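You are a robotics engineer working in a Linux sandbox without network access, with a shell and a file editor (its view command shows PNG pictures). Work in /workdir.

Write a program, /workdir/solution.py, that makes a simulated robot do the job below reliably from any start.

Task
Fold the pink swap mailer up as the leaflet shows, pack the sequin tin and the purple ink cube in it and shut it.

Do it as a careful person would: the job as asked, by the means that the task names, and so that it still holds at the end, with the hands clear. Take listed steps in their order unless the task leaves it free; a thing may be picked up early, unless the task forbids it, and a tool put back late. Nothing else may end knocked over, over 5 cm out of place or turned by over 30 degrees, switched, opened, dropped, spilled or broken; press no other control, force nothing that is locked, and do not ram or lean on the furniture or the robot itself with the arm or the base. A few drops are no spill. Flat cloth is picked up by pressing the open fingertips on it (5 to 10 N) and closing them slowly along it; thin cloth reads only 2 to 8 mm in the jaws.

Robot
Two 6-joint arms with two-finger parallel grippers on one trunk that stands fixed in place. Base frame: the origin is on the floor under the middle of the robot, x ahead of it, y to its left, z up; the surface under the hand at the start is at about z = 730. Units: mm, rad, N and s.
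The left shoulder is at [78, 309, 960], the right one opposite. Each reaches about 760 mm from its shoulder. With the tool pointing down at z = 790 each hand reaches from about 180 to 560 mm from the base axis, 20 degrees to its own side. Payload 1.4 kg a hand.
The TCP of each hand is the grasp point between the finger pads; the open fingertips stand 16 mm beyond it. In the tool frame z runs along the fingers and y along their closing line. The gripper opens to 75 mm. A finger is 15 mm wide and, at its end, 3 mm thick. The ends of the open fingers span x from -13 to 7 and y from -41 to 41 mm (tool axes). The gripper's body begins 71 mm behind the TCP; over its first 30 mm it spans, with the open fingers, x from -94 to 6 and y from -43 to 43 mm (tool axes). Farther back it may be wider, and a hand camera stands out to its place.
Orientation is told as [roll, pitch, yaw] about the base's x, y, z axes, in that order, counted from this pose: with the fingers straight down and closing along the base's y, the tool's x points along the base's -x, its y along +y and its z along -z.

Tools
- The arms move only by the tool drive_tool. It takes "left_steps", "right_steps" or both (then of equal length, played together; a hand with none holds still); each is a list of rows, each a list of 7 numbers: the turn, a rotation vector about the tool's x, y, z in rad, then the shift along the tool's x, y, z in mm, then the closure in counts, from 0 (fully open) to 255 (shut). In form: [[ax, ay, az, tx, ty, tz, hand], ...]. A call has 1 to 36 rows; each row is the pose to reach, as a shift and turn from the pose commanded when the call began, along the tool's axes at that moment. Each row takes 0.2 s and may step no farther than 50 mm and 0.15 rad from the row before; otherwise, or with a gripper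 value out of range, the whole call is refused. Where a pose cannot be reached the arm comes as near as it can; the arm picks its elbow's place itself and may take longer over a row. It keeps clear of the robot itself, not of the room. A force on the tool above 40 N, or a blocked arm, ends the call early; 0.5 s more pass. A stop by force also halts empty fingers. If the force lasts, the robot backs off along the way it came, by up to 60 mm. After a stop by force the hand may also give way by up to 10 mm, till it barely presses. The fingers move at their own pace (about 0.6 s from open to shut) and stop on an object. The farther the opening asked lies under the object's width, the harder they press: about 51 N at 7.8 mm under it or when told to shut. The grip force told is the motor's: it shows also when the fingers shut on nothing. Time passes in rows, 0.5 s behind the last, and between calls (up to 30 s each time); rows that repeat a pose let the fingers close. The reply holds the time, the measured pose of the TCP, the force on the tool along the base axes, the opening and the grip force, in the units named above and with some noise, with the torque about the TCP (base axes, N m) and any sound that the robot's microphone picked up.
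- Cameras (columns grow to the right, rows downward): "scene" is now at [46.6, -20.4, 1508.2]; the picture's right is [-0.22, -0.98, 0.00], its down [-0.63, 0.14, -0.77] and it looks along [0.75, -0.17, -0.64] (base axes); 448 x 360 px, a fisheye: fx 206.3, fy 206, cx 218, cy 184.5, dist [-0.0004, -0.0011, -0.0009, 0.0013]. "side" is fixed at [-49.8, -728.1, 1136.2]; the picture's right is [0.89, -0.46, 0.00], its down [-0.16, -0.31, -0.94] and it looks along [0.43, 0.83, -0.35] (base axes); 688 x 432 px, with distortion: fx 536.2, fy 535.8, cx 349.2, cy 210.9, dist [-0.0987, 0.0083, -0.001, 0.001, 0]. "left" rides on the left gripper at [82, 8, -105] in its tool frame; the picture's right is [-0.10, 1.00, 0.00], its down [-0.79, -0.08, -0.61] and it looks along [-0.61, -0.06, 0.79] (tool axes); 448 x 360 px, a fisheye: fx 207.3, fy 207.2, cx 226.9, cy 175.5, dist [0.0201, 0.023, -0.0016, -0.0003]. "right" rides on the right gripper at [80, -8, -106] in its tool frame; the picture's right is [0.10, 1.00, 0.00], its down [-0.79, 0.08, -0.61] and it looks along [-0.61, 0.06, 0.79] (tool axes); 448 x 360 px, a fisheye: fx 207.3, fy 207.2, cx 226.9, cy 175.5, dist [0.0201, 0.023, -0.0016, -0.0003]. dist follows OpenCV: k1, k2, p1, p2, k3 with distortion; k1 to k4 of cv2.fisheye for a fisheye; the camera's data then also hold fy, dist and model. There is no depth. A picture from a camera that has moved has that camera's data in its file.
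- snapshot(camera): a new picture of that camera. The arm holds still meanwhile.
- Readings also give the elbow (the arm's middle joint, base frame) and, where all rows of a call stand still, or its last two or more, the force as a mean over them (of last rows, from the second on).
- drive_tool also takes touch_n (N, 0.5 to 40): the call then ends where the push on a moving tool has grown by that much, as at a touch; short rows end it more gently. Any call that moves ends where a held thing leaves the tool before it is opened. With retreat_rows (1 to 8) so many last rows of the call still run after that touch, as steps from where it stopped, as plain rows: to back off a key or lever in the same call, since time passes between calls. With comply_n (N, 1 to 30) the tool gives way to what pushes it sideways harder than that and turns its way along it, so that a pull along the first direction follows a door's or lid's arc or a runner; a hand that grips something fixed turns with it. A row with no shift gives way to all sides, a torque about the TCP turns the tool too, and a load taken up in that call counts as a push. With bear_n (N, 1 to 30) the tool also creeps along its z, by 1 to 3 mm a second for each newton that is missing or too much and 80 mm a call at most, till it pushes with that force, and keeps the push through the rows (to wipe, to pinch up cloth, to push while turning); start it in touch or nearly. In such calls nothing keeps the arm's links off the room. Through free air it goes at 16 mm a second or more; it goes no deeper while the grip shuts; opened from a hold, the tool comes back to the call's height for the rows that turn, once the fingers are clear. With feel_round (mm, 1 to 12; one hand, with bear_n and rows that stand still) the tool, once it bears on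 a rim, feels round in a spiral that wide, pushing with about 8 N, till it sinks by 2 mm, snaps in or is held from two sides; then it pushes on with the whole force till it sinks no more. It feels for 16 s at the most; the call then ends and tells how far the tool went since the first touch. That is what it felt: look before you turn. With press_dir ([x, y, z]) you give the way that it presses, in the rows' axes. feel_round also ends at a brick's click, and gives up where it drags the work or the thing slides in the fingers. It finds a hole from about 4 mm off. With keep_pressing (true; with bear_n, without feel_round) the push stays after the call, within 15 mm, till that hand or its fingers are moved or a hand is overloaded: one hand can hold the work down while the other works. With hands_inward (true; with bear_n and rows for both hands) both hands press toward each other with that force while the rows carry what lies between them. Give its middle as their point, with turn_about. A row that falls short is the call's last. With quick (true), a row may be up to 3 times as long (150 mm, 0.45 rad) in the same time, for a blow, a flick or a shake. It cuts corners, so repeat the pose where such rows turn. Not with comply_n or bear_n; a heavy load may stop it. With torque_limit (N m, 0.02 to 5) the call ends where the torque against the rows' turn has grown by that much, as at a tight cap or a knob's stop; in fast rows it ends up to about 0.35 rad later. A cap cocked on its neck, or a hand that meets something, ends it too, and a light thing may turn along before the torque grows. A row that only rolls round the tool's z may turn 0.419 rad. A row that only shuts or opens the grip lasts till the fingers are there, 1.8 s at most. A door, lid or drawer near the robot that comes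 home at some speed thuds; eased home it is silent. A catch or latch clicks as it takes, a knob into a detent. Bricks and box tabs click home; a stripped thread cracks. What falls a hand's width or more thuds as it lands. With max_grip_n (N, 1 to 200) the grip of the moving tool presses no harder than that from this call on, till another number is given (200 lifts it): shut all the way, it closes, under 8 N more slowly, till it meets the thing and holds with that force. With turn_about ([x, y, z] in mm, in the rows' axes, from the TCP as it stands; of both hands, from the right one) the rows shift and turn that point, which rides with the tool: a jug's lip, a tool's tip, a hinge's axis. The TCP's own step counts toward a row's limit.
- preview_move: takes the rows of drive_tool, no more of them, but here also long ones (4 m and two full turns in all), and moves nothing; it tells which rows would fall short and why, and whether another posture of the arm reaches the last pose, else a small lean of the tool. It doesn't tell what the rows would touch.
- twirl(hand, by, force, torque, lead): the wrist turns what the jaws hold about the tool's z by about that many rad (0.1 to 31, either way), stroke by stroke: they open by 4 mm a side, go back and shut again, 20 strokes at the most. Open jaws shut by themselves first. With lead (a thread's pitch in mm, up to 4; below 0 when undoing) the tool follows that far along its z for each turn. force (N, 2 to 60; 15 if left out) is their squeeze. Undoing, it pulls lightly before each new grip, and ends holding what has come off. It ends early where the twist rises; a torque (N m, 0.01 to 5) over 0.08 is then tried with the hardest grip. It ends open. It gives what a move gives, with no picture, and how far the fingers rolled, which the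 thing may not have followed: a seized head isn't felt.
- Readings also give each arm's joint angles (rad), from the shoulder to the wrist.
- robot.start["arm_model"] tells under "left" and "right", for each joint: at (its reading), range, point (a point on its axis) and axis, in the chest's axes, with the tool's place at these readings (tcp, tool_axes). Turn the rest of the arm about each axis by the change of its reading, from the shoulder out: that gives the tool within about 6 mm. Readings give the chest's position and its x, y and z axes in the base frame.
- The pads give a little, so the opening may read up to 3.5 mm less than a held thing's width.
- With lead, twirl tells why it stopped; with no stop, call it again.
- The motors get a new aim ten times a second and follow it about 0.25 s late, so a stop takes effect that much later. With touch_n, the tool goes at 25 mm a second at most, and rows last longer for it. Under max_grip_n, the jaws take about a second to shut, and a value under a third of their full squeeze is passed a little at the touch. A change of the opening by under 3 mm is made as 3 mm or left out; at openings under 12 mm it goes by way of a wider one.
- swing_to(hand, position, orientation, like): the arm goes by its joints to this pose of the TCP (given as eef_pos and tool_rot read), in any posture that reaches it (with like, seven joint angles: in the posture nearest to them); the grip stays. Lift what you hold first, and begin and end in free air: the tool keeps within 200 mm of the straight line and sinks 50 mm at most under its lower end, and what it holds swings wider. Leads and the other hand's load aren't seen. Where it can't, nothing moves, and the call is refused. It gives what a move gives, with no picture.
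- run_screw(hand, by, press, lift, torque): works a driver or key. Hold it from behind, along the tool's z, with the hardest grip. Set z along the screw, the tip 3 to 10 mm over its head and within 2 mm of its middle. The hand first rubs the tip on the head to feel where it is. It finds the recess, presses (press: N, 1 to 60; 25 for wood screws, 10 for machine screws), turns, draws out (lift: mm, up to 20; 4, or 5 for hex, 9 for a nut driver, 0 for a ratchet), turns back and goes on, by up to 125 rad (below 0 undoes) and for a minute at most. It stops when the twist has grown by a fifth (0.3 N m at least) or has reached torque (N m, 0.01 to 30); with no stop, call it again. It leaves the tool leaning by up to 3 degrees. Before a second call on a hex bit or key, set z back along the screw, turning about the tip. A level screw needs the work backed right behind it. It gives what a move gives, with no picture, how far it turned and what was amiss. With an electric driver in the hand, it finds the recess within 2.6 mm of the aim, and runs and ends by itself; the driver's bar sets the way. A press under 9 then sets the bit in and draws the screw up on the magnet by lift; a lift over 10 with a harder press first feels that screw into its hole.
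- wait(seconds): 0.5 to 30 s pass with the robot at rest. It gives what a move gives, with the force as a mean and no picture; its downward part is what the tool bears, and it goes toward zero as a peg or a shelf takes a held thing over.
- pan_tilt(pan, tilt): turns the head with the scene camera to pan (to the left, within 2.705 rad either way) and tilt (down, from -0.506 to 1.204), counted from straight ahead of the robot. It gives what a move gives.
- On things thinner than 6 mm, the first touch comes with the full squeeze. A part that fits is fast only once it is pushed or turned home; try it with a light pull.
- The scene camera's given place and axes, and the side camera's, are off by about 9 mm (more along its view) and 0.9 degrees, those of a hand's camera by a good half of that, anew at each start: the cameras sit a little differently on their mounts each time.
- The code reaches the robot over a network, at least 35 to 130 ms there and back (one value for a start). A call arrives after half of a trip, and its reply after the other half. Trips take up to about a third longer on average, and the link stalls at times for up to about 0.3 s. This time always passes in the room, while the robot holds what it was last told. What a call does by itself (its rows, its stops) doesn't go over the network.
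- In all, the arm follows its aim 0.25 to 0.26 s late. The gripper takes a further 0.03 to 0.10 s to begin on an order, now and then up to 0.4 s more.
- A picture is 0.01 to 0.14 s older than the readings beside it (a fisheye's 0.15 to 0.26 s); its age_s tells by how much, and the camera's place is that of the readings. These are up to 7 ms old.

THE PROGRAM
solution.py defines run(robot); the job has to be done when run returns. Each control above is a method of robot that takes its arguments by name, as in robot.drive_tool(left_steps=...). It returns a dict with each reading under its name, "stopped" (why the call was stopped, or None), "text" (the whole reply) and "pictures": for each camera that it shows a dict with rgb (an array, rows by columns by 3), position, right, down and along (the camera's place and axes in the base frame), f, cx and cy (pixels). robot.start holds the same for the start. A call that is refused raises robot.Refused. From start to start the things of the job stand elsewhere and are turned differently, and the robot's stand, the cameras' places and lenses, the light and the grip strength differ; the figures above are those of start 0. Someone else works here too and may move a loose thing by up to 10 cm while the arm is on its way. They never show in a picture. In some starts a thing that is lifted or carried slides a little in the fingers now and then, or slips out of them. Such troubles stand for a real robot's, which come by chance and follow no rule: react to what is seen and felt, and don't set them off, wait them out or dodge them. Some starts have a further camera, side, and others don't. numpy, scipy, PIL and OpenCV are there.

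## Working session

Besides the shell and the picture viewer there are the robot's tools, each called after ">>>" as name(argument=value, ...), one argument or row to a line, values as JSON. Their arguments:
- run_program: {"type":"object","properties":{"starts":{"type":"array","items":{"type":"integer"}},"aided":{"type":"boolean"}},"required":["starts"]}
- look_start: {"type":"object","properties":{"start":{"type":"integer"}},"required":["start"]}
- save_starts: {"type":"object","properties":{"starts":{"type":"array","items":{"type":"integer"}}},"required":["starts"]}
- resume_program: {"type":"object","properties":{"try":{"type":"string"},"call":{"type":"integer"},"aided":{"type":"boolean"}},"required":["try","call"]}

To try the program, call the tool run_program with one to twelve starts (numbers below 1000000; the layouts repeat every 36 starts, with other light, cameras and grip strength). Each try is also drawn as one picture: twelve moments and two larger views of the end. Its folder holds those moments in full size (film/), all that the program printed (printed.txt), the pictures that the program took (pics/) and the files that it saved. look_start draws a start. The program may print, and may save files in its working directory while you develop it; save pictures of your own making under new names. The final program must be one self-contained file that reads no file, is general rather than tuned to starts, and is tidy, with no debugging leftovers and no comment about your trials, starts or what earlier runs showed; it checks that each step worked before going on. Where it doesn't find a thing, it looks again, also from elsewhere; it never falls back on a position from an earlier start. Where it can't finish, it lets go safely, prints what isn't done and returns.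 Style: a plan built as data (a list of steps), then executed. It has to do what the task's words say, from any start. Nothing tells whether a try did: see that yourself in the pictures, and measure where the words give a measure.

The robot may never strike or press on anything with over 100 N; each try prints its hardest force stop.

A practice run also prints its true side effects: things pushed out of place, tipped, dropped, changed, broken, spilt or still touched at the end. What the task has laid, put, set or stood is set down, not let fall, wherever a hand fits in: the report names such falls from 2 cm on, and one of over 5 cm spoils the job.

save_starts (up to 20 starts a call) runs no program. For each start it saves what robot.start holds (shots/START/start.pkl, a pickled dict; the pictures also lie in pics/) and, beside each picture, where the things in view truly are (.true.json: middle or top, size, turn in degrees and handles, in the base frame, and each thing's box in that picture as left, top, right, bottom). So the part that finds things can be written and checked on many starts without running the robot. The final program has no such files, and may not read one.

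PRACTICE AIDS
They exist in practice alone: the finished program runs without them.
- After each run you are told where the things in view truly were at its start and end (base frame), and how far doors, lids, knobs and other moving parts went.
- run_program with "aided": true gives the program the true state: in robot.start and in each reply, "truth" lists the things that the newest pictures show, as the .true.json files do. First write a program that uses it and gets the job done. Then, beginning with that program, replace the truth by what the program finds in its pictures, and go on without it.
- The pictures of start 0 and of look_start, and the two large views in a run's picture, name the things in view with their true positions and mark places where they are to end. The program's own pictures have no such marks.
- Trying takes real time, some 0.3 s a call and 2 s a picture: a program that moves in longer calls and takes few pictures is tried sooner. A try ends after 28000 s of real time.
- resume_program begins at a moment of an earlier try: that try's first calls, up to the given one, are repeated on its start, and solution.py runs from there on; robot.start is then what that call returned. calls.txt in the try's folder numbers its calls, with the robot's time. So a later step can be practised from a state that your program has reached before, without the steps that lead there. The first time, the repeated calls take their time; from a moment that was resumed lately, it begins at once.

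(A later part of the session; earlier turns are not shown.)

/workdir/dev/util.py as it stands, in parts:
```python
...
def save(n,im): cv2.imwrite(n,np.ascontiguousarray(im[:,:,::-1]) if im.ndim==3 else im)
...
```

```bash
cd /workdir; ls runs/109_start5457; ls runs/109_start5457/pics | wc -l; cat runs/109_start5457/printed.txt; cat src/82_things.py src/45_things.py src/99_plan.py
```

```text
calls.txt
film
film.png
pics
printed.txt
solution.py
366
pack the ink cube: it did not come out as it should
The mailer is folded, packed and shut.
# ---------------------------------------------------------------- steps: the tin and the cube

Grasp = namedtuple("Grasp", "hand toward lean")
PACKING_LEAN = 40  # keeps the gripper's body off the open lid


def holding(place, grasp, height=12.5, gap=None):
    return over_table((*place[:2], height), leaning(grasp.toward, grasp.lean), np.array([0, 0, 9]), gap=gap)


def grasps(job, thing, place, leans=(PACKING_LEAN, 25, 10), spare=.1):
    """The grasps with which the thing can be taken there, the easiest first."""
    panels = job.belief.panels()
    closing = np.vstack([np.vstack(gripper_parts(gap)) for gap in range(75, thing.width, -12)])
    directions = wrap(place[2] + np.arange(0, 360, 90 if thing.square else 15))
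    for lean, hand in itertools.product(leans, sorted(HANDS, key=lambda hand: SIDE[hand] * place[1])):
        for toward in directions[np.argsort(abs(wrap(directions - outward(hand, place))))]:
            grasp = Grasp(hand, toward, lean)
            if job.arms.reaches(hand, [holding(place, grasp, height) for height in (12, 60)], spare):
                body = apply(holding(place, grasp).T, closing)
                raised = body[body[:, 2] > TABLE + 10]
                if job.headroom[cell(body)].min() > 5 and CARD.distances(panels, raised).min() > 4:
                    yield grasp


def whereabouts(job, thing):
    """Where the thing may be: where it was last seen, then by new pictures from more and more places."""
    def likely(cameras, count):
        seen = [each for camera in cameras for each in thing.sightings(job.view(camera), job.headroom > 0)]
        seen.sort(key=lambda each: -each[0] - .15 * (job.inland[cell(each[1])] > 0))
        return [place for score, place in seen[:count] if score > .22]

    if thing in job.things:
        yield job.things[thing]
    job.retire()
    yield from likely(CAMERAS, 4)
    for x, hand in itertools.product((470, 330), HANDS):
        job.travel(hand, over_table((x, -220 * SIDE[hand], 170), leaning(0, 0), gap=75))
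        yield from likely([hand], 1)
        job.retire()


def find(job, thing):
    """Goes to the thing till the hand's own camera shows it under the fingers."""
    for place in whereabouts(job, thing):
        for _ in range(4):
            grasp = next(grasps(job, thing, place), None)
            if grasp is None:
                break
            steep, plain = (holding(place, grasp._replace(lean=lean), 60, 75) for lean in (14, grasp.lean))
            job.retire([other(grasp.hand)])
            job.travel(grasp.hand, steep if job.arms.reaches(grasp.hand, [steep], .3) else plain)
            score, seen = next(thing.sightings(job.view(grasp.hand), norm(GROUND[..., :2] - place[:2]) < 130))
            if score < .44:
                break
            job.things[thing] = seen
            if norm(seen[:2] - place[:2]) < 15:
                return seen
            place = seen
    raise Trouble(f"the {thing.name} is not found within reach")


def take(job, thing, grasp):
    way = holding(job.things[thing], grasp, gap=75)
    job.retire([other(grasp.hand)])
    job.travel(grasp.hand, shifted(way, 30 * Z))
    job.arms.move({grasp.hand: [way]}, speed=60, hold=2)
    if not thing.height < job.arms.grip(grasp.hand, 0, 15) < 1.2 * thing.width:
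        job.arms.grip(grasp.hand, 75)
        raise Trouble(f"the {thing.name} is not in the jaws")
    job.load = grasp.hand, thing


def set_down(job, ways):
    """Carries the load through the ways and stands it at the last."""
    hand, thing = job.load
    job.arms.move({hand: ways[:-1]})
    job.arms.move({hand: [ways[-1], ways[-1]._replace(force=-2 * Z), ways[-1]]}, speed=45, hold=1)
    job.arms.grip(hand, job.arms.opening(hand) + 9)
    job.load, job.things[thing] = None, np.r_[apply(ways[-1].T, ways[-1].tip)[:2], heading(ways[-1].T[:3, 2])]


def passage(job, thing, hand, start, end):
    """Ways close over the table from start to end, straight or bowed, that keep the load off the other things."""
    panels, others = job.belief.panels(), [place for each, place in job.things.items() if each is not thing]
    for bow in (0, 50, -50, 100):
        ways = [shifted(start._replace(T=blend(start.T, end.T, t)), 4 * t * (1 - t) * bow * X)
                for t in np.linspace(0, 1, 9)]
        track = np.array([apply(way.T, way.tip) for way in ways[1:]])
        if (job.arms.reaches(hand, ways) and CARD.distances(panels, track + 15 * Z).min() > 36
                and all(norm(track[:, :2] - place[:2]).min() > 60 for place in others)):
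            return ways
    return None


def move_to_clear(job, thing, clear):
    """Stands the thing at the nearest place that is clear by that map, and from which it can be packed."""
    place = job.things[thing]
    merit = np.minimum.reduce([clear, job.inland - 50, job.headroom - 70]).clip(max=15)
    merit -= norm(GROUND[..., :2] - place[:2]) / 15
    choices = list(itertools.islice(grasps(job, thing, place), 2))

    def moves():
        for spot, grasp in itertools.product(GROUND.reshape(-1, 3)[np.argsort(-merit, axis=None)[:4000:7]], choices):
            there = next(grasps(job, thing, (*spot[:2], outward(grasp.hand, spot)), [grasp.lean], .2), None)
            if there is None or there.hand != grasp.hand:
                continue
            if any(grasps(job, thing, (*spot[:2], there.toward), [PACKING_LEAN], .2)):
                ways = passage(job, thing, grasp.hand, holding(place, grasp, 27), holding(spot, there, 27))
                if ways:
                    yield grasp, ways + [holding(spot, there)]

    grasp, ways = first(moves(), f"there is no free place for the {thing.name}")
    take(job, thing, grasp)
    set_down(job, ways)
    job.let_go(grasp.hand)


def put_aside(job, thing):
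    """Stands the thing clear of where the blank and the hands will pass, if it is not there already."""
    track = np.linspace(apply(job.belief.box, MIDDLE), apply(on_table(*job.bench), MIDDLE), 12)
    clear = np.minimum(norm(GROUND[:, :, None] - track).min(2) - SWEEP - 40,
                       280 * (norm((GROUND[..., :2] - (job.bench[0] + 15, 10)) / (250, 305)) - 1))
    if clear[cell(find(job, thing))] < 0:
        move_to_clear(job, thing, clear)
    job.retire()


# A pattern that a thing's top makes in one tint, the contrast below which it is noise, and if only sharp detail counts.
Cue = namedtuple("Cue", "pattern tint contrast sharp")


class Thing:
    """Something to pack. It is told by the patterns on its top, and from the card by its tint."""
    FINE, WINDOW = 4, (43, 43)  # pixels to a cell of the map, and of a pattern

    def __init__(self, name, width, height, square, tint, *cues):
        self.name, self.width, self.height, self.square = name, width, height, square
        self.tint, self.cues, self.yaws = tint, cues, np.arange(15) * (6 if square else 12)

    def match(self, cue, tint):
        """How like the cue the tint is, for each yaw and each place."""
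        def filtered(image):
            return cv2.GaussianBlur(image, (0, 0), 1.2) - cue.sharp * cv2.GaussianBlur(image, (0, 0), 3)

        tint, steps = filtered(tint), (np.indices(self.WINDOW) - self.WINDOW[0] // 2) * CELL / self.FINE
        spread = np.sqrt(abs(cv2.blur(tint ** 2, self.WINDOW) - cv2.blur(tint, self.WINDOW) ** 2) + cue.contrast ** 2)
        shapes = [filtered(np.float32(cue.pattern(*abs(np.tensordot(turn(Z, -yaw)[:2, :2], steps, 1)))))
                  for yaw in self.yaws]
        return np.array([cv2.filter2D(tint, -1, (s - s.mean()) / s.std() / s.size) for s in shapes]) / spread

    def sightings(self, view, cells):
        """The likeliest places among those cells of the map: likeness (up to 1) and (x, y, yaw)."""
        ground = cv2.resize(GROUND + self.height * Z, None, fx=self.FINE, fy=self.FINE)
        pixels = view.project(ground)
        known, scores = sample(view.known, pixels), 0
        share = cv2.blur(known, self.WINDOW)
        for cue in self.cues:
            tint = known * sample(view.logs @ cue.tint, pixels)
            scores += self.match(cue, tint + (1 - known) * cv2.blur(tint, self.WINDOW) / (share + 1e-3))
        score = scores.max(0) / len(self.cues) * (share > .6) * np.kron(cells, np.ones((self.FINE, self.FINE)))
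        for _ in range(3):
            i, j = np.unravel_index(score.argmax(), score.shape)
            yield score[i, j], np.array([*ground[i, j, :2], self.yaws[scores[:, i, j].argmax()]])
            score *= norm(ground - ground[i, j]) > self.width


TIN = Thing("sequin tin", 48, 18, False, -ROSY,
            Cue(lambda x, y: (np.hypot(x, y) < 22.5) - 1.8 * (x < 16) * (y < 6), TEAL, .012, False),
            Cue(lambda x, y: (abs(np.hypot(x, y) - 23.2) < 1.1) + .8 * (x < 16) * (y < 6), RED, .01, True))
CUBE = Thing("ink cube", 33, 15, True, PURPLE, Cue(lambda x, y: np.maximum(x, y) < 17, PURPLE, .12, False))


# ---------------------------------------------------------------- the plan

Step = namedtuple("Step", "name action arguments check tries", defaults=((), None, 3))


def bent(crease, least):
    return lambda job: job.belief[crease] >= least


def locked(side):
    return lambda job: job.belief.settled.get(side + "_inner", 0) > 0


def turned(job):
    return abs(wrap(job.belief.x[2] + 90)) < 35


def packed(thing):
    def shown(view, belief):
        """If a patch in the mailer has the thing's tint, and more of it than card has even in glare."""
        tint = view.logs @ thing.tint
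        card = cv2.mean(tint, view.silhouette(belief.panels()) * (view.known > 0))[0]
        excess = sample(view.known * (tint - max(card + .14, -.01)), view.project(GROUND + thing.height * Z))
        inside = (abs(apply(inv(belief.box), GROUND)[..., :2]) < (62, 36)).all(2)
        return cv2.erode(excess, np.ones((4, 4)))[inside].max() > 0

    def check(job):
        job.retire()
        return any(shown(view, job.belief) for view in job.look())
    return check


PLAN = [
    Step("find the mailer", find_mailer),
    Step("calibrate the left arm", calibrate, ("left", (.2, .4, .6, .8, 1))),
    Step("calibrate the right arm", calibrate, ("right", (.2, .4, .6, .8, 1))),
    Step("choose a place to work", choose_bench),
    Step("stand the ink cube aside", put_aside, (CUBE,)),
    Step("stand the sequin tin aside", put_aside, (TIN,)),
    Step("lay the blank out", lay_out),
    Step("calibrate the left arm at the bench", calibrate, ("left", (1, 1, 1, 1))),
    Step("calibrate the right arm at the bench", calibrate, ("right", (1, 1, 1, 1))),
    Step("crease the front wall", crease_front, (), bent("front", 11), 5),
    Step("crease the back wall", crease_back, (), bent("back", 22)),
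    Step("raise the back wall", raise_back, (), bent("back", 91)),
    Step("raise the front wall and turn it to the robot", turn_mailer, (), turned),
    Step("fold the right back ear in", fold_ear, ("right", "back"), bent("right_back_ear", 65)),
    Step("fold the right front ear in", fold_ear, ("right", "front"), bent("right_front_ear", 65)),
    Step("fold the left back ear in", fold_ear, ("left", "back"), bent("left_back_ear", 65)),
    Step("fold the left front ear in", fold_ear, ("left", "front"), bent("left_front_ear", 65)),
    Step("roll the left side wall over and lock it", roll_side, ("left",), locked("left")),
    Step("roll the right side wall over and lock it", roll_side, ("right",), locked("right")),
    Step("fold the right wing", fold_wing, ("right",), bent("right_wing", 86)),
    Step("fold the left wing", fold_wing, ("left",), bent("left_wing", 86)),
    Step("fold the tuck flap", fold_tuck, (), bent("tuck", 62)),
    Step("make room in front of the mailer", make_room),
    Step("pack the sequin tin", pack, (TIN, 25), packed(TIN), 4),
    Step("pack the ink cube", pack, (CUBE, -28), packed(CUBE), 4),
    Step("bend the lid forward", bend_lid, (), bent("lid", -3)),
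    Step("shut the lid", shut, (), bent("lid", 82)),
]


def carry_out(job, step):
    """Tries a step till its check holds. Returns what is amiss, or None."""
    amiss, upset = None, False
    for job.attempt in range(step.tries):
        try:
            if upset:
                job.free_hands()
                if job.found:
                    job.look(shift=15, sweep=45)
            if not (upset and step.check and step.check(job)):
                step.action(job, *step.arguments)
            if step.check is None or step.check(job):
                return None
            amiss, upset = "it did not come out as it should", False
        except (Trouble, job.robot.Refused) as trouble:
            amiss, upset = str(trouble), True
        print(f"{step.name}: {amiss}")
    return amiss


def run(robot):
    job = Job(robot)
    for index, step in enumerate(PLAN):
        if carry_out(job, step):
            print("Not done:", "; ".join(left.name for left in PLAN[index:]))
            break
    else:
        print("The mailer is folded, packed and shut.")
    try:
        job.free_hands()
    except (Trouble, robot.Refused) as trouble:
        print(f"The hands are not clear: {trouble}")
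```

View /workdir/runs/109_start5457/film.png

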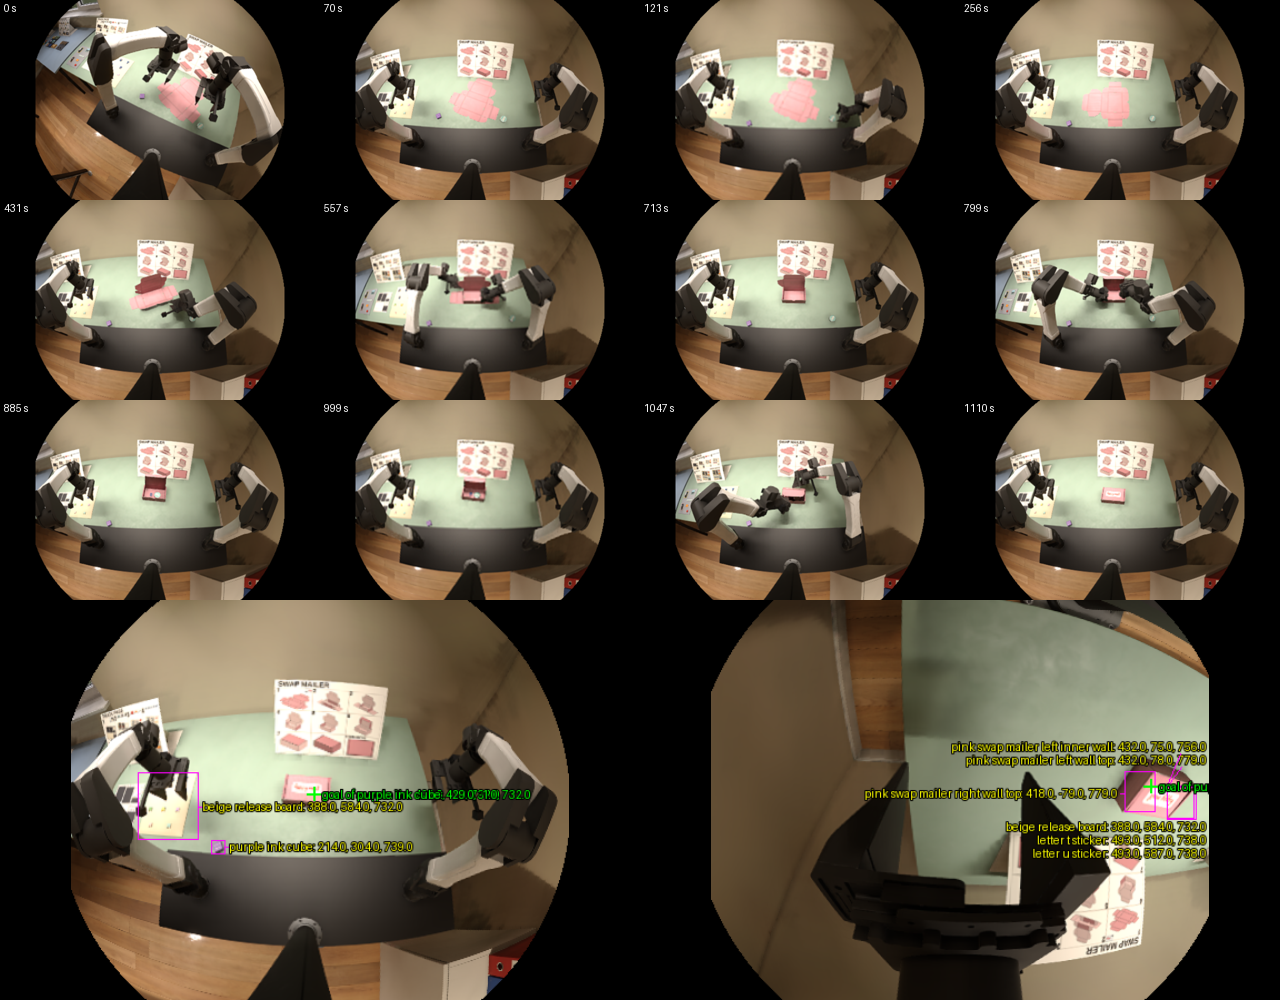

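```bash
cd /workdir; sed -n '20,75p' runs/109_start5457/calls.txt | cut -c1-200; echo ...; grep -n "" runs/109_start5457/calls.txt | sed -n '430,530p' | cut -c1-160; sed -n '/^def make_room/,/^def bend_lid/p' src/88_lid.py
```

```text
20 32.2 s drive_tool
21 33.6 s wait
22 33.7 s snapshot
23 38.8 s drive_tool
24 43.5 s drive_tool
25 45.0 s wait
26 45.1 s snapshot
27 48.2 s drive_tool
28 49.6 s wait
29 49.8 s snapshot
30 52.8 s drive_tool
31 54.3 s wait
32 54.4 s snapshot
33 59.0 s drive_tool
34 60.5 s wait
35 60.6 s snapshot
36 62.4 s drive_tool
37 63.9 s wait
38 64.0 s snapshot
39 68.1 s drive_tool
40 69.5 s wait
41 69.6 s snapshot
42 69.8 s snapshot
43 69.9 s snapshot
44 70.3 s snapshot
45 70.9 s snapshot
46 71.5 s snapshot
47 78.2 s drive_tool
48 79.7 s wait
49 79.8 s snapshot
50 81.4 s drive_tool
51 82.8 s wait
52 83.0 s snapshot
53 89.6 s drive_tool
54 92.6 s drive_tool
55 94.0 s wait
56 94.2 s snapshot
57 97.6 s drive_tool
58 99.1 s wait
59 99.2 s snapshot
60 100.2 s snapshot
61 101.1 s snapshot
62 105.2 s drive_tool
63 106.6 s wait
64 106.7 s snapshot
65 109.3 s drive_tool
66 111.0 s drive_tool
67 114.4 s drive_tool
68 116.9 s drive_tool
69 118.5 s drive_tool
70 120.2 s drive_tool
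71 121.4 s drive_tool
72 125.5 s drive_tool
73 126.9 s wait
74 127.0 s snapshot
75 127.2 s snapshot
...
430:430 809.2 s drive_tool
431:431 814.3 s drive_tool
432:432 815.8 s wait
433:433 815.9 s snapshot
434:434 816.0 s snapshot
435:435 816.2 s snapshot
436:436 819.9 s drive_tool
437:437 821.3 s wait
438:438 821.4 s snapshot
439:439 824.0 s drive_tool
440:440 825.6 s drive_tool
441:441 829.0 s drive_tool
442:442 833.1 s drive_tool
443:443 834.5 s wait
444:444 834.7 s snapshot
445:445 834.8 s snapshot
446:446 837.6 s drive_tool
447:447 839.6 s drive_tool
448:448 841.1 s drive_tool
449:449 842.7 s drive_tool
450:450 847.1 s drive_tool
451:451 848.6 s wait
452:452 848.7 s snapshot
453:453 848.8 s snapshot
454:454 849.0 s snapshot
455:455 852.0 s drive_tool
456:456 853.5 s wait
457:457 853.6 s snapshot
458:458 855.8 s drive_tool
459:459 857.5 s drive_tool
460:460 862.9 s drive_tool
461:461 868.6 s drive_tool
462:462 870.0 s wait
463:463 870.2 s snapshot
464:464 870.3 s snapshot
465:465 873.1 s drive_tool
466:466 875.1 s drive_tool
467:467 876.8 s drive_tool
468:468 878.4 s drive_tool
469:469 882.8 s drive_tool
470:470 884.2 s wait
471:471 884.3 s snapshot
472:472 884.5 s snapshot
473:473 884.6 s snapshot
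474:474 885.0 s snapshot
475:475 885.1 s snapshot
476:476 885.3 s snapshot
477:477 890.0 s drive_tool
478:478 891.4 s wait
479:479 891.6 s snapshot
480:480 892.7 s drive_tool
481:481 893.8 s drive_tool
482:482 895.4 s drive_tool
483:483 896.4 s drive_tool
484:484 897.9 s wait
485:485 898.0 s snapshot
486:486 898.1 s snapshot
487:487 899.7 s drive_tool
488:488 900.5 s drive_tool
489:489 902.2 s drive_tool
490:490 903.8 s drive_tool
491:491 908.2 s drive_tool
492:492 909.6 s wait
493:493 909.7 s snapshot
494:494 909.9 s snapshot
495:495 910.0 s snapshot
496:496 910.4 s snapshot
497:497 911.0 s snapshot
498:498 911.6 s snapshot
499:499 914.6 s drive_tool
500:500 916.0 s wait
501:501 916.1 s snapshot
502:502 918.3 s drive_tool
503:503 920.0 s drive_tool
504:504 925.4 s drive_tool
505:505 931.1 s drive_tool
506:506 932.6 s wait
507:507 932.8 s snapshot
508:508 932.9 s snapshot
509:509 935.6 s drive_tool
510:510 937.7 s drive_tool
511:511 939.3 s drive_tool
512:512 941.0 s drive_tool
513:513 945.9 s drive_tool
514:514 947.3 s wait
515:515 947.4 s snapshot
516:516 947.6 s snapshot
517:517 947.7 s snapshot
518:518 948.0 s snapshot
519:519 948.1 s snapshot
520:520 948.3 s snapshot
521:521 953.3 s drive_tool
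522:522 954.8 s wait
523:523 954.9 s snapshot
524:524 956.0 s drive_tool
525:525 957.1 s drive_tool
526:526 958.7 s drive_tool
527:527 960.4 s drive_tool
528:528 961.9 s wait
529:529 962.0 s snapshot
530:530 962.1 s snapshot
def make_room(job):
    """Stands the mailer a little farther out, where the hands have room in front of it."""
    job.station = np.array([max(job.station[0], 445), 0, -96])
    stand_mailer(job, job.station)


def clear_of(job, thing):
    """Slides the mailer away from the thing if that lies too close to it to be gripped."""
    place = first(whereabouts(job, thing), f"the {thing.name} is not found")
    away = job.belief.x[:2] - place[:2]
    if norm(away) < 140 and not any(grasps(job, thing, place)):
        stand_mailer(job, job.belief.x[PLACE] + (*35 * unit(away), 0))


def pack(job, thing, x):
    """Carries the thing low to the mailer's side, lifts it over the wall there and stands it inside at x."""
    def inside(x, y, height):
        return holding(apply(job.belief.box, (x, y, 0)), Grasp(None, job.belief.x[2] + 90, PACKING_LEAN), height)

    def fetches():
        place = find(job, thing)
        for grasp in grasps(job, thing, place, [PACKING_LEAN]):
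            ways = passage(job, thing, grasp.hand, holding(place, grasp, 27), inside(150 * SIDE[grasp.hand], -20, 27))
            if ways:
                yield grasp, ways

    job.release()
    clear_of(job, thing)
    fetch = next(fetches(), None)
    if fetch is None:
        move_to_clear(job, thing, 40 - norm(abs(GROUND[..., :2]) - (job.station[0] + 40, 230)))
    grasp, ways = fetch or first(fetches(), f"the {thing.name} cannot be taken")
    take(job, thing, grasp)
    job.arms.move({grasp.hand: ways})
    job.look([grasp.hand, "scene"])
    set_down(job, [inside(130 * SIDE[grasp.hand], -28, 74), inside(x, -24, 74), inside(x, -12, 45), inside(x, -4, 14)])
    job.arms.move({grasp.hand: [inside(x, -12, 45), inside(x, -45, 90)]})


def behind_lid(job, lid, force=(0, 0), off=0):
    """The open right hand with one finger at the back wall, rolled so that the other has the lid at that angle."""
    roll = np.interp(lid, (-32, 0, 15, 42, 65, 93), (116, 92, 77, 60, 40, 10))
    return job.stance()((20, 53 + off, 35), leaning(180, 52, -roll), np.array([6.5, -37.5, 16]), (0, *force), 75)


def bend_lid(job):
```

```bash
cd /workdir; cat src/70_job.py; grep -n "PURPLE\|ROSY\|TEAL\|^RED" src/*.py
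```

```text
# ---------------------------------------------------------------- looking and getting about

CAMERAS = ("left", "right", "scene")


def other(hand):
    return HANDS[hand == "left"]


def rest(hand):
    return over_table((300, -400 * SIDE[hand], 190), leaning(0, 5), gap=75)


class Job:
    """What the steps share: the arms, the estimate, and a map of the table."""

    def __init__(self, robot):
        self.robot, self.belief = robot, Belief()
        self.arms = Arms(robot, self.belief)
        self.found, self.attempt = False, 0
        self.pictures = {hand: [] for hand in HANDS}  # taken with open jaws
        self.inland = np.zeros(GROUND.shape[:2])  # distance to where the free table ends
        self.headroom = np.full(GROUND.shape[:2], 1e3)  # distance to what stands at its back
        self.bench = self.station = None  # the mailer's place (x, y, yaw) while it is flat, and afterwards
        self.things = {}  # where they were last seen
        self.load = None  # the hand and the thing that it carries
        self.holders = set()  # the hands that grip the mailer

    def stance(self, side="right"):
        return Stance(self.belief.box, SIDE[side])

    def view(self, camera):
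        if not self.arms.still:
            self.arms.wait(.8)
        data = self.robot.snapshot(camera=camera)["pictures"][camera]
        view = View(camera, data, self.arms.joints(camera) if camera in HANDS else None)
        if camera in HANDS and camera not in self.belief.mount:
            self.belief.mount[camera] = inv(self.arms.reading(camera)) @ view.told
        self.belief.aim(view)
        for hand in HANDS:
            view.hide_arm(self.arms.frames(hand), self.arms.opening(hand), hand == camera)
        return view

    def look(self, cameras=CAMERAS, shift=6, sweep=0, **unsure):
        """Takes pictures and finds the mailer in them, first near its believed place and then anywhere.

        It may have moved by about shift, its free creases by up to sweep, and the named creases within their ranges.
        """
        belief = self.belief
        for crease, (low, high) in unsure.items():
            belief.expect((high - low) / 5, **{crease: (low + high) / 2})
        belief.allow(shift, bool(self.holders))
        views = [self.view(camera) for camera in cameras]
        before = belief.x.copy(), belief.P.copy()
        share, P = belief.update(views, {**belief.loosen(sweep), **unsure}) if self.found else (0, None)
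        if share < .75:
            views += [] if "scene" in cameras else [self.view("scene")]
            fits = [(belief.likeness(views), share, belief.x, P)] * self.found
            for guides in [views] + [[view] for view in views]:
                belief.x = before[0].copy()
                for _ in range(1 + self.found):
                    belief.x[ANGLES.stop:] = before[0][ANGLES.stop:]
                    belief.search(guides, 70 if self.found else 180)
                    share, P = belief.update(views, belief.loosen(60))
                    fits.append((belief.likeness(views), share, belief.x.copy(), P))
                _, share, belief.x, P = max(fits, key=lambda fit: fit[0])
                if share >= .75:
                    break
        if share < .6:
            belief.x, belief.P = before
            raise Trouble("the mailer is not seen well enough")
        belief.P, self.found = P, True
        for view in views:
            belief.aim(view)
        return views

    def survey(self):
        """Maps the free part of the table: what has the tint of the table round the blank."""
        green, covered = np.zeros((2, *GROUND.shape[:2]), bool)
        for view in self.look():
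            pixels = view.project(GROUND)
            known, tint = sample(view.known, pixels) > .9, cv2.blur(sample(view.logs @ ROSY, pixels), (3, 3))
            washed_out = sample(view.smooth[..., 1], pixels) > 245
            off_card = distance_to(CARD.shadow(self.belief.panels(), view.T[:3, 3]) > 0)
            around = known & (abs(off_card - 50) < 30) & (tint < .02)
            if around.sum() > 50:
                green = green & (washed_out | ~known) | known & (tint < np.median(tint[around]) + .04)
                covered = off_card < 20
        if not green.any():
            raise Trouble("the table is not seen")
        parts = cv2.connectedComponents(np.uint8(green | covered))[1]
        hull = cv2.convexHull(cv2.findNonZero(np.uint8(green & (parts == np.bincount(parts[green]).argmax()))))
        free = distance_to(distance_to(green | covered) > 35) > 35
        free &= cv2.fillPoly(np.zeros(free.shape, np.uint8), [hull], 1) > 0
        self.inland = distance_to(~free)
        self.headroom = distance_to(~free & (GROUND[..., 0] > 540) & (abs(GROUND[..., 1]) < 280))

    def clearance(self, hand, q, gap, panels):
        """How far the hand and arm stay from each thing known."""
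        frames = self.arms.frames(hand, q)
        balls = arm_balls(frames)
        points = np.vstack([balls[BEHIND_PALM], apply(frames[-1], np.vstack(gripper_parts(round(gap))))])
        radii = np.pad(RADII[BEHIND_PALM], (0, len(points) - len(RADII[BEHIND_PALM])))
        height = points[:, 2] - TABLE
        apart = [height + 8, self.headroom[cell(points)] + .2 * height]
        apart += [np.maximum(norm(points[:, :2] - place[:2]) - 26, height - 14) for place in self.things.values()]
        if self.found:
            apart += [CARD.distances(panels, points).min(0)]
        read = arm_balls(arm_frames(hand, q))
        beside = arm_balls(self.arms.command(other(hand), self.arms.rows[other(hand)]))
        return np.r_[(apart - radii).min(1), gap_to_pedestal(read), gap_between(read, beside, False),
                     gap_between(balls, arm_balls(self.arms.frames(other(hand))))]

    def travel(self, hand, way):
        """Takes a free hand to the way, round whatever is between."""
        arms, panels = self.arms, self.belief.panels()
        if arms.aim(hand).force.any():
            self.let_go(hand, 20)
        here = arms.aim(hand)
        gap = here.gap if way.gap is None else way.gap

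        def stops(way):
            away = unit((way.T[:3, 3] - panels[0, :3, 3]) * (1, 1, 0))
            detours = [0 * Z, -55 * way.T[:3, 2], 50 * Z, 120 * Z, 80 * away + 25 * Z, 120 * away + 110 * Z,
                       -130 * SIDE[hand] * Y + 40 * Z, -110 * way.T[:3, 2]]
            solved = [arms.solve(hand, w.T) for w in [shifted(way, by) for by in detours] + [rest(hand)]]
            return [tuple(q) if room > 0 else None for q, room in solved]

        @lru_cache(None)
        def room(a, b, gap):
            count = 2 + int(abs(np.subtract(a, b)) @ SWAY / 30)
            return np.min([self.clearance(hand, q, gap, panels) for q in np.linspace(a, b, count)], 0)

        def free(a, b, gap, wanted):
            allowed = np.minimum(tight.get(a, wanted), tight.get(b, wanted))
            return (room(a, b, gap) >= np.minimum(wanted, allowed)).all()

        starts, ends = [tuple(arms.rows[hand].q)] + stops(here)[1:], stops(way)
        if ends[0] is None:
            raise Trouble(f"the {hand} hand cannot reach there")
        routes = sorted(([(starts[0], a, here.gap), (a, b, max(gap, here.gap)), (b, ends[0], gap)]
                         for a in starts for b in ends if a and b),
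                        key=lambda legs: sum(norm(np.subtract(a, b) * SWAY) for a, b, _ in legs))
        tight = {q: room(q, q, opening) - 1.5 for q, opening in ((starts[0], here.gap), (ends[0], gap))}
        for wanted, legs in itertools.product((20, 10, 3), routes):
            q = legs[1][0] if gap > here.gap else legs[1][1]
            swept = legs + [(q, q, opening) for opening in np.arange(*sorted((gap, here.gap)), 9)[1:]]
            if all(free(*leg, wanted) for leg in swept):
                return arms.swing(hand, legs)
        raise Trouble(f"there is no free way for the {hand} hand")

    def press(self, hand, way, force):
        """Holds the card down with the shut fingertips."""
        self.travel(hand, shifted(way, 20 * Z)._replace(gap=0))
        self.arms.move({hand: [way, way._replace(force=-force * Z)]}, speed=22)

    def clamp(self, hand):
        """Shuts the jaws on the card that is between them."""
        self.holders.add(hand)
        if self.arms.grip(hand, 0) < .5:
            raise Trouble(f"the {hand} hand has missed the card")

    def let_go(self, hand, by=45):
        """Takes the force off, opens the jaws if they hold the card, and draws the hand back."""
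        arms = self.arms
        ways = [arms.aim(hand, force=np.zeros(3))]
        if hand in self.holders:
            arms.move({hand: ways})
            arms.grip(hand, arms.opening(hand) + 22)
            self.holders.remove(hand)
            ways = [arms.aim(hand)]
        exits = [drawn_back(ways[0], by), shifted(ways[0], by * Z), shifted(ways[0], by * (Z + X - SIDE[hand] * Y) / 2)]
        arms.move({hand: ways + [way for way in exits if arms.reaches(hand, [way], 0)][:1]})

    def release(self):
        for hand in sorted(self.holders):
            self.let_go(hand, 70)
        self.retire()

    def free_hands(self):
        """Sets down or lets go whatever the hands hold, and takes them clear."""
        if self.load:
            (hand, thing), self.load = self.load, None
            way = self.arms.aim(hand)
            if self.arms.grip(hand, 0, 15) > 10:
                self.arms.move({hand: [shifted(way, (TABLE + 21 - way.T[2, 3]) * Z)]}, speed=45)
            self.arms.grip(hand, thing.width + 8)
            del self.things[thing]
        for hand in sorted(HANDS, key=lambda hand: hand in self.holders):
            self.let_go(hand, 60)
        self.retire()

    def retire(self, hands=HANDS):
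        for hand in sorted(hands, key=lambda hand: SIDE[hand] * self.arms.reading(hand)[1, 3]):
            if norm(self.arms.aim(hand).T[:3, 3] - rest(hand).T[:3, 3]) > 20:
                self.travel(hand, rest(hand))


src/40_view.py:5:RED, ROSY, PURPLE, TEAL = np.float32([(1, 0, 0), (.6, -1, .4), (0, -1, 1), (-1, .3, .7)])
src/40_view.py:30:        self.pink = np.clip((np.minimum(self.logs @ ROSY, self.logs @ PURPLE + .25) - .05) / .1, -1, 1)
src/45_things.py:40:TIN = Thing("sequin tin", 48, 18, False, -ROSY,
src/45_things.py:41:            Cue(lambda x, y: (np.hypot(x, y) < 22.5) - 1.8 * (x < 16) * (y < 6), TEAL, .012, False),
src/45_things.py:43:CUBE = Thing("ink cube", 33, 15, True, PURPLE, Cue(lambda x, y: np.maximum(x, y) < 17, PURPLE, .12, False))
src/70_job.py:82:            known, tint = sample(view.known, pixels) > .9, cv2.blur(sample(view.logs @ ROSY, pixels), (3, 3))
```

```bash
cd /workdir; ls runs/109_start5457/pics | grep png | tr '\n' ' ' | cut -c1-3500
```

```text
000_left.png 000_right.png 000_scene.png 000_side.png 006_left.png 007_right.png 008_scene.png 012_left.png 015_left.png 019_left.png 023_left.png 027_left.png 033_right.png 036_right.png 040_right.png 044_right.png 047_right.png 051_left.png 052_right.png 053_scene.png 054_left.png 055_right.png 056_scene.png 060_right.png 063_right.png 068_left.png 072_left.png 073_right.png 074_scene.png 078_right.png 090_left.png 091_right.png 092_scene.png 098_left.png 099_right.png 106_left.png 107_right.png 113_left.png 114_right.png 120_left.png 121_right.png 127_left.png 128_right.png 134_left.png 135_right.png 138_left.png 142_left.png 145_left.png 148_left.png 153_right.png 156_right.png 160_right.png 163_right.png 166_left.png 167_right.png 168_scene.png 174_left.png 179_left.png 180_right.png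 183_left.png 189_left.png 190_right.png 193_left.png 199_left.png 200_right.png 214_right.png 216_scene.png 227_left.png 228_right.png 229_scene.png 241_left.png 242_right.png 243_scene.png 256_left.png 257_right.png 258_scene.png 261_left.png 262_right.png 263_scene.png 266_left.png 272_left.png 273_right.png 280_left.png 281_right.png 287_left.png 288_right.png 296_left.png 297_right.png 298_scene.png 301_right.png 307_left.png 308_right.png 315_left.png 316_right.png 322_left.png 323_right.png 329_left.png 330_right.png 337_left.png 348_left.png 349_right.png 356_left.png 357_right.png 358_scene.png 361_left.png 367_left.png 368_right.png 375_right.png 386_left.png 387_right.png 394_left.png 395_right.png 396_scene.png 399_left.png 411_left.png 412_right.png 413_scene.png 417_left.png 418_right.png 419_scene.png 422_right.png 434_left.png 435_right.png 436_scene.png 440_left.png 441_right.png 442_scene.png 445_left.png 451_left.png 452_right.png 464_left.png 465_right.png 466_scene.png 474_left.png 475_right.png 476_scene.png 479_right.png 485_right.png 486_scene.png 493_left.png 494_right.png 495_scene.png 498_left.png 504_left.png 505_scene.png 512_left.png 513_right.png 514_scene.png 515_left.png 516_right.png 517_scene.png 520_left.png 526_left.png 527_right.png 534_left.png 535_right.png 536_scene.png 537_left.png 538_right.png 539_scene.png 542_left.png 548_left.png 549_scene.png 556_left.png 557_right.png 558_scene.png 559_left.png 560_right.png 561_scene.png 564_left.png 570_left.png 571_right.png 583_left.png 584_right.png 585_scene.png 591_left.png 592_right.png 600_left.png 601_right.png 602_scene.png 617_left.png 618_right.png 619_scene.png 
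```

```bash
cd /workdir; python3 -c "
from PIL import Image,ImageDraw
d='runs/109_start5457/pics/'
n=['056_scene','060_right','063_right','068_left','074_scene','517_scene','520_left','526_left','542_left','556_left','564_left','583_left']
W=Image.new('RGB',(448*4,360*3))
for i,k in enumerate(n):
    im=Image.open(d+k+'.png').convert('RGB'); ImageDraw.Draw(im).text((3,3),k,fill='yellow'); W.paste(im,(448*(i%4),360*(i//4)))
W.save('/tmp/m.png')"
```

```text
(no output)
```

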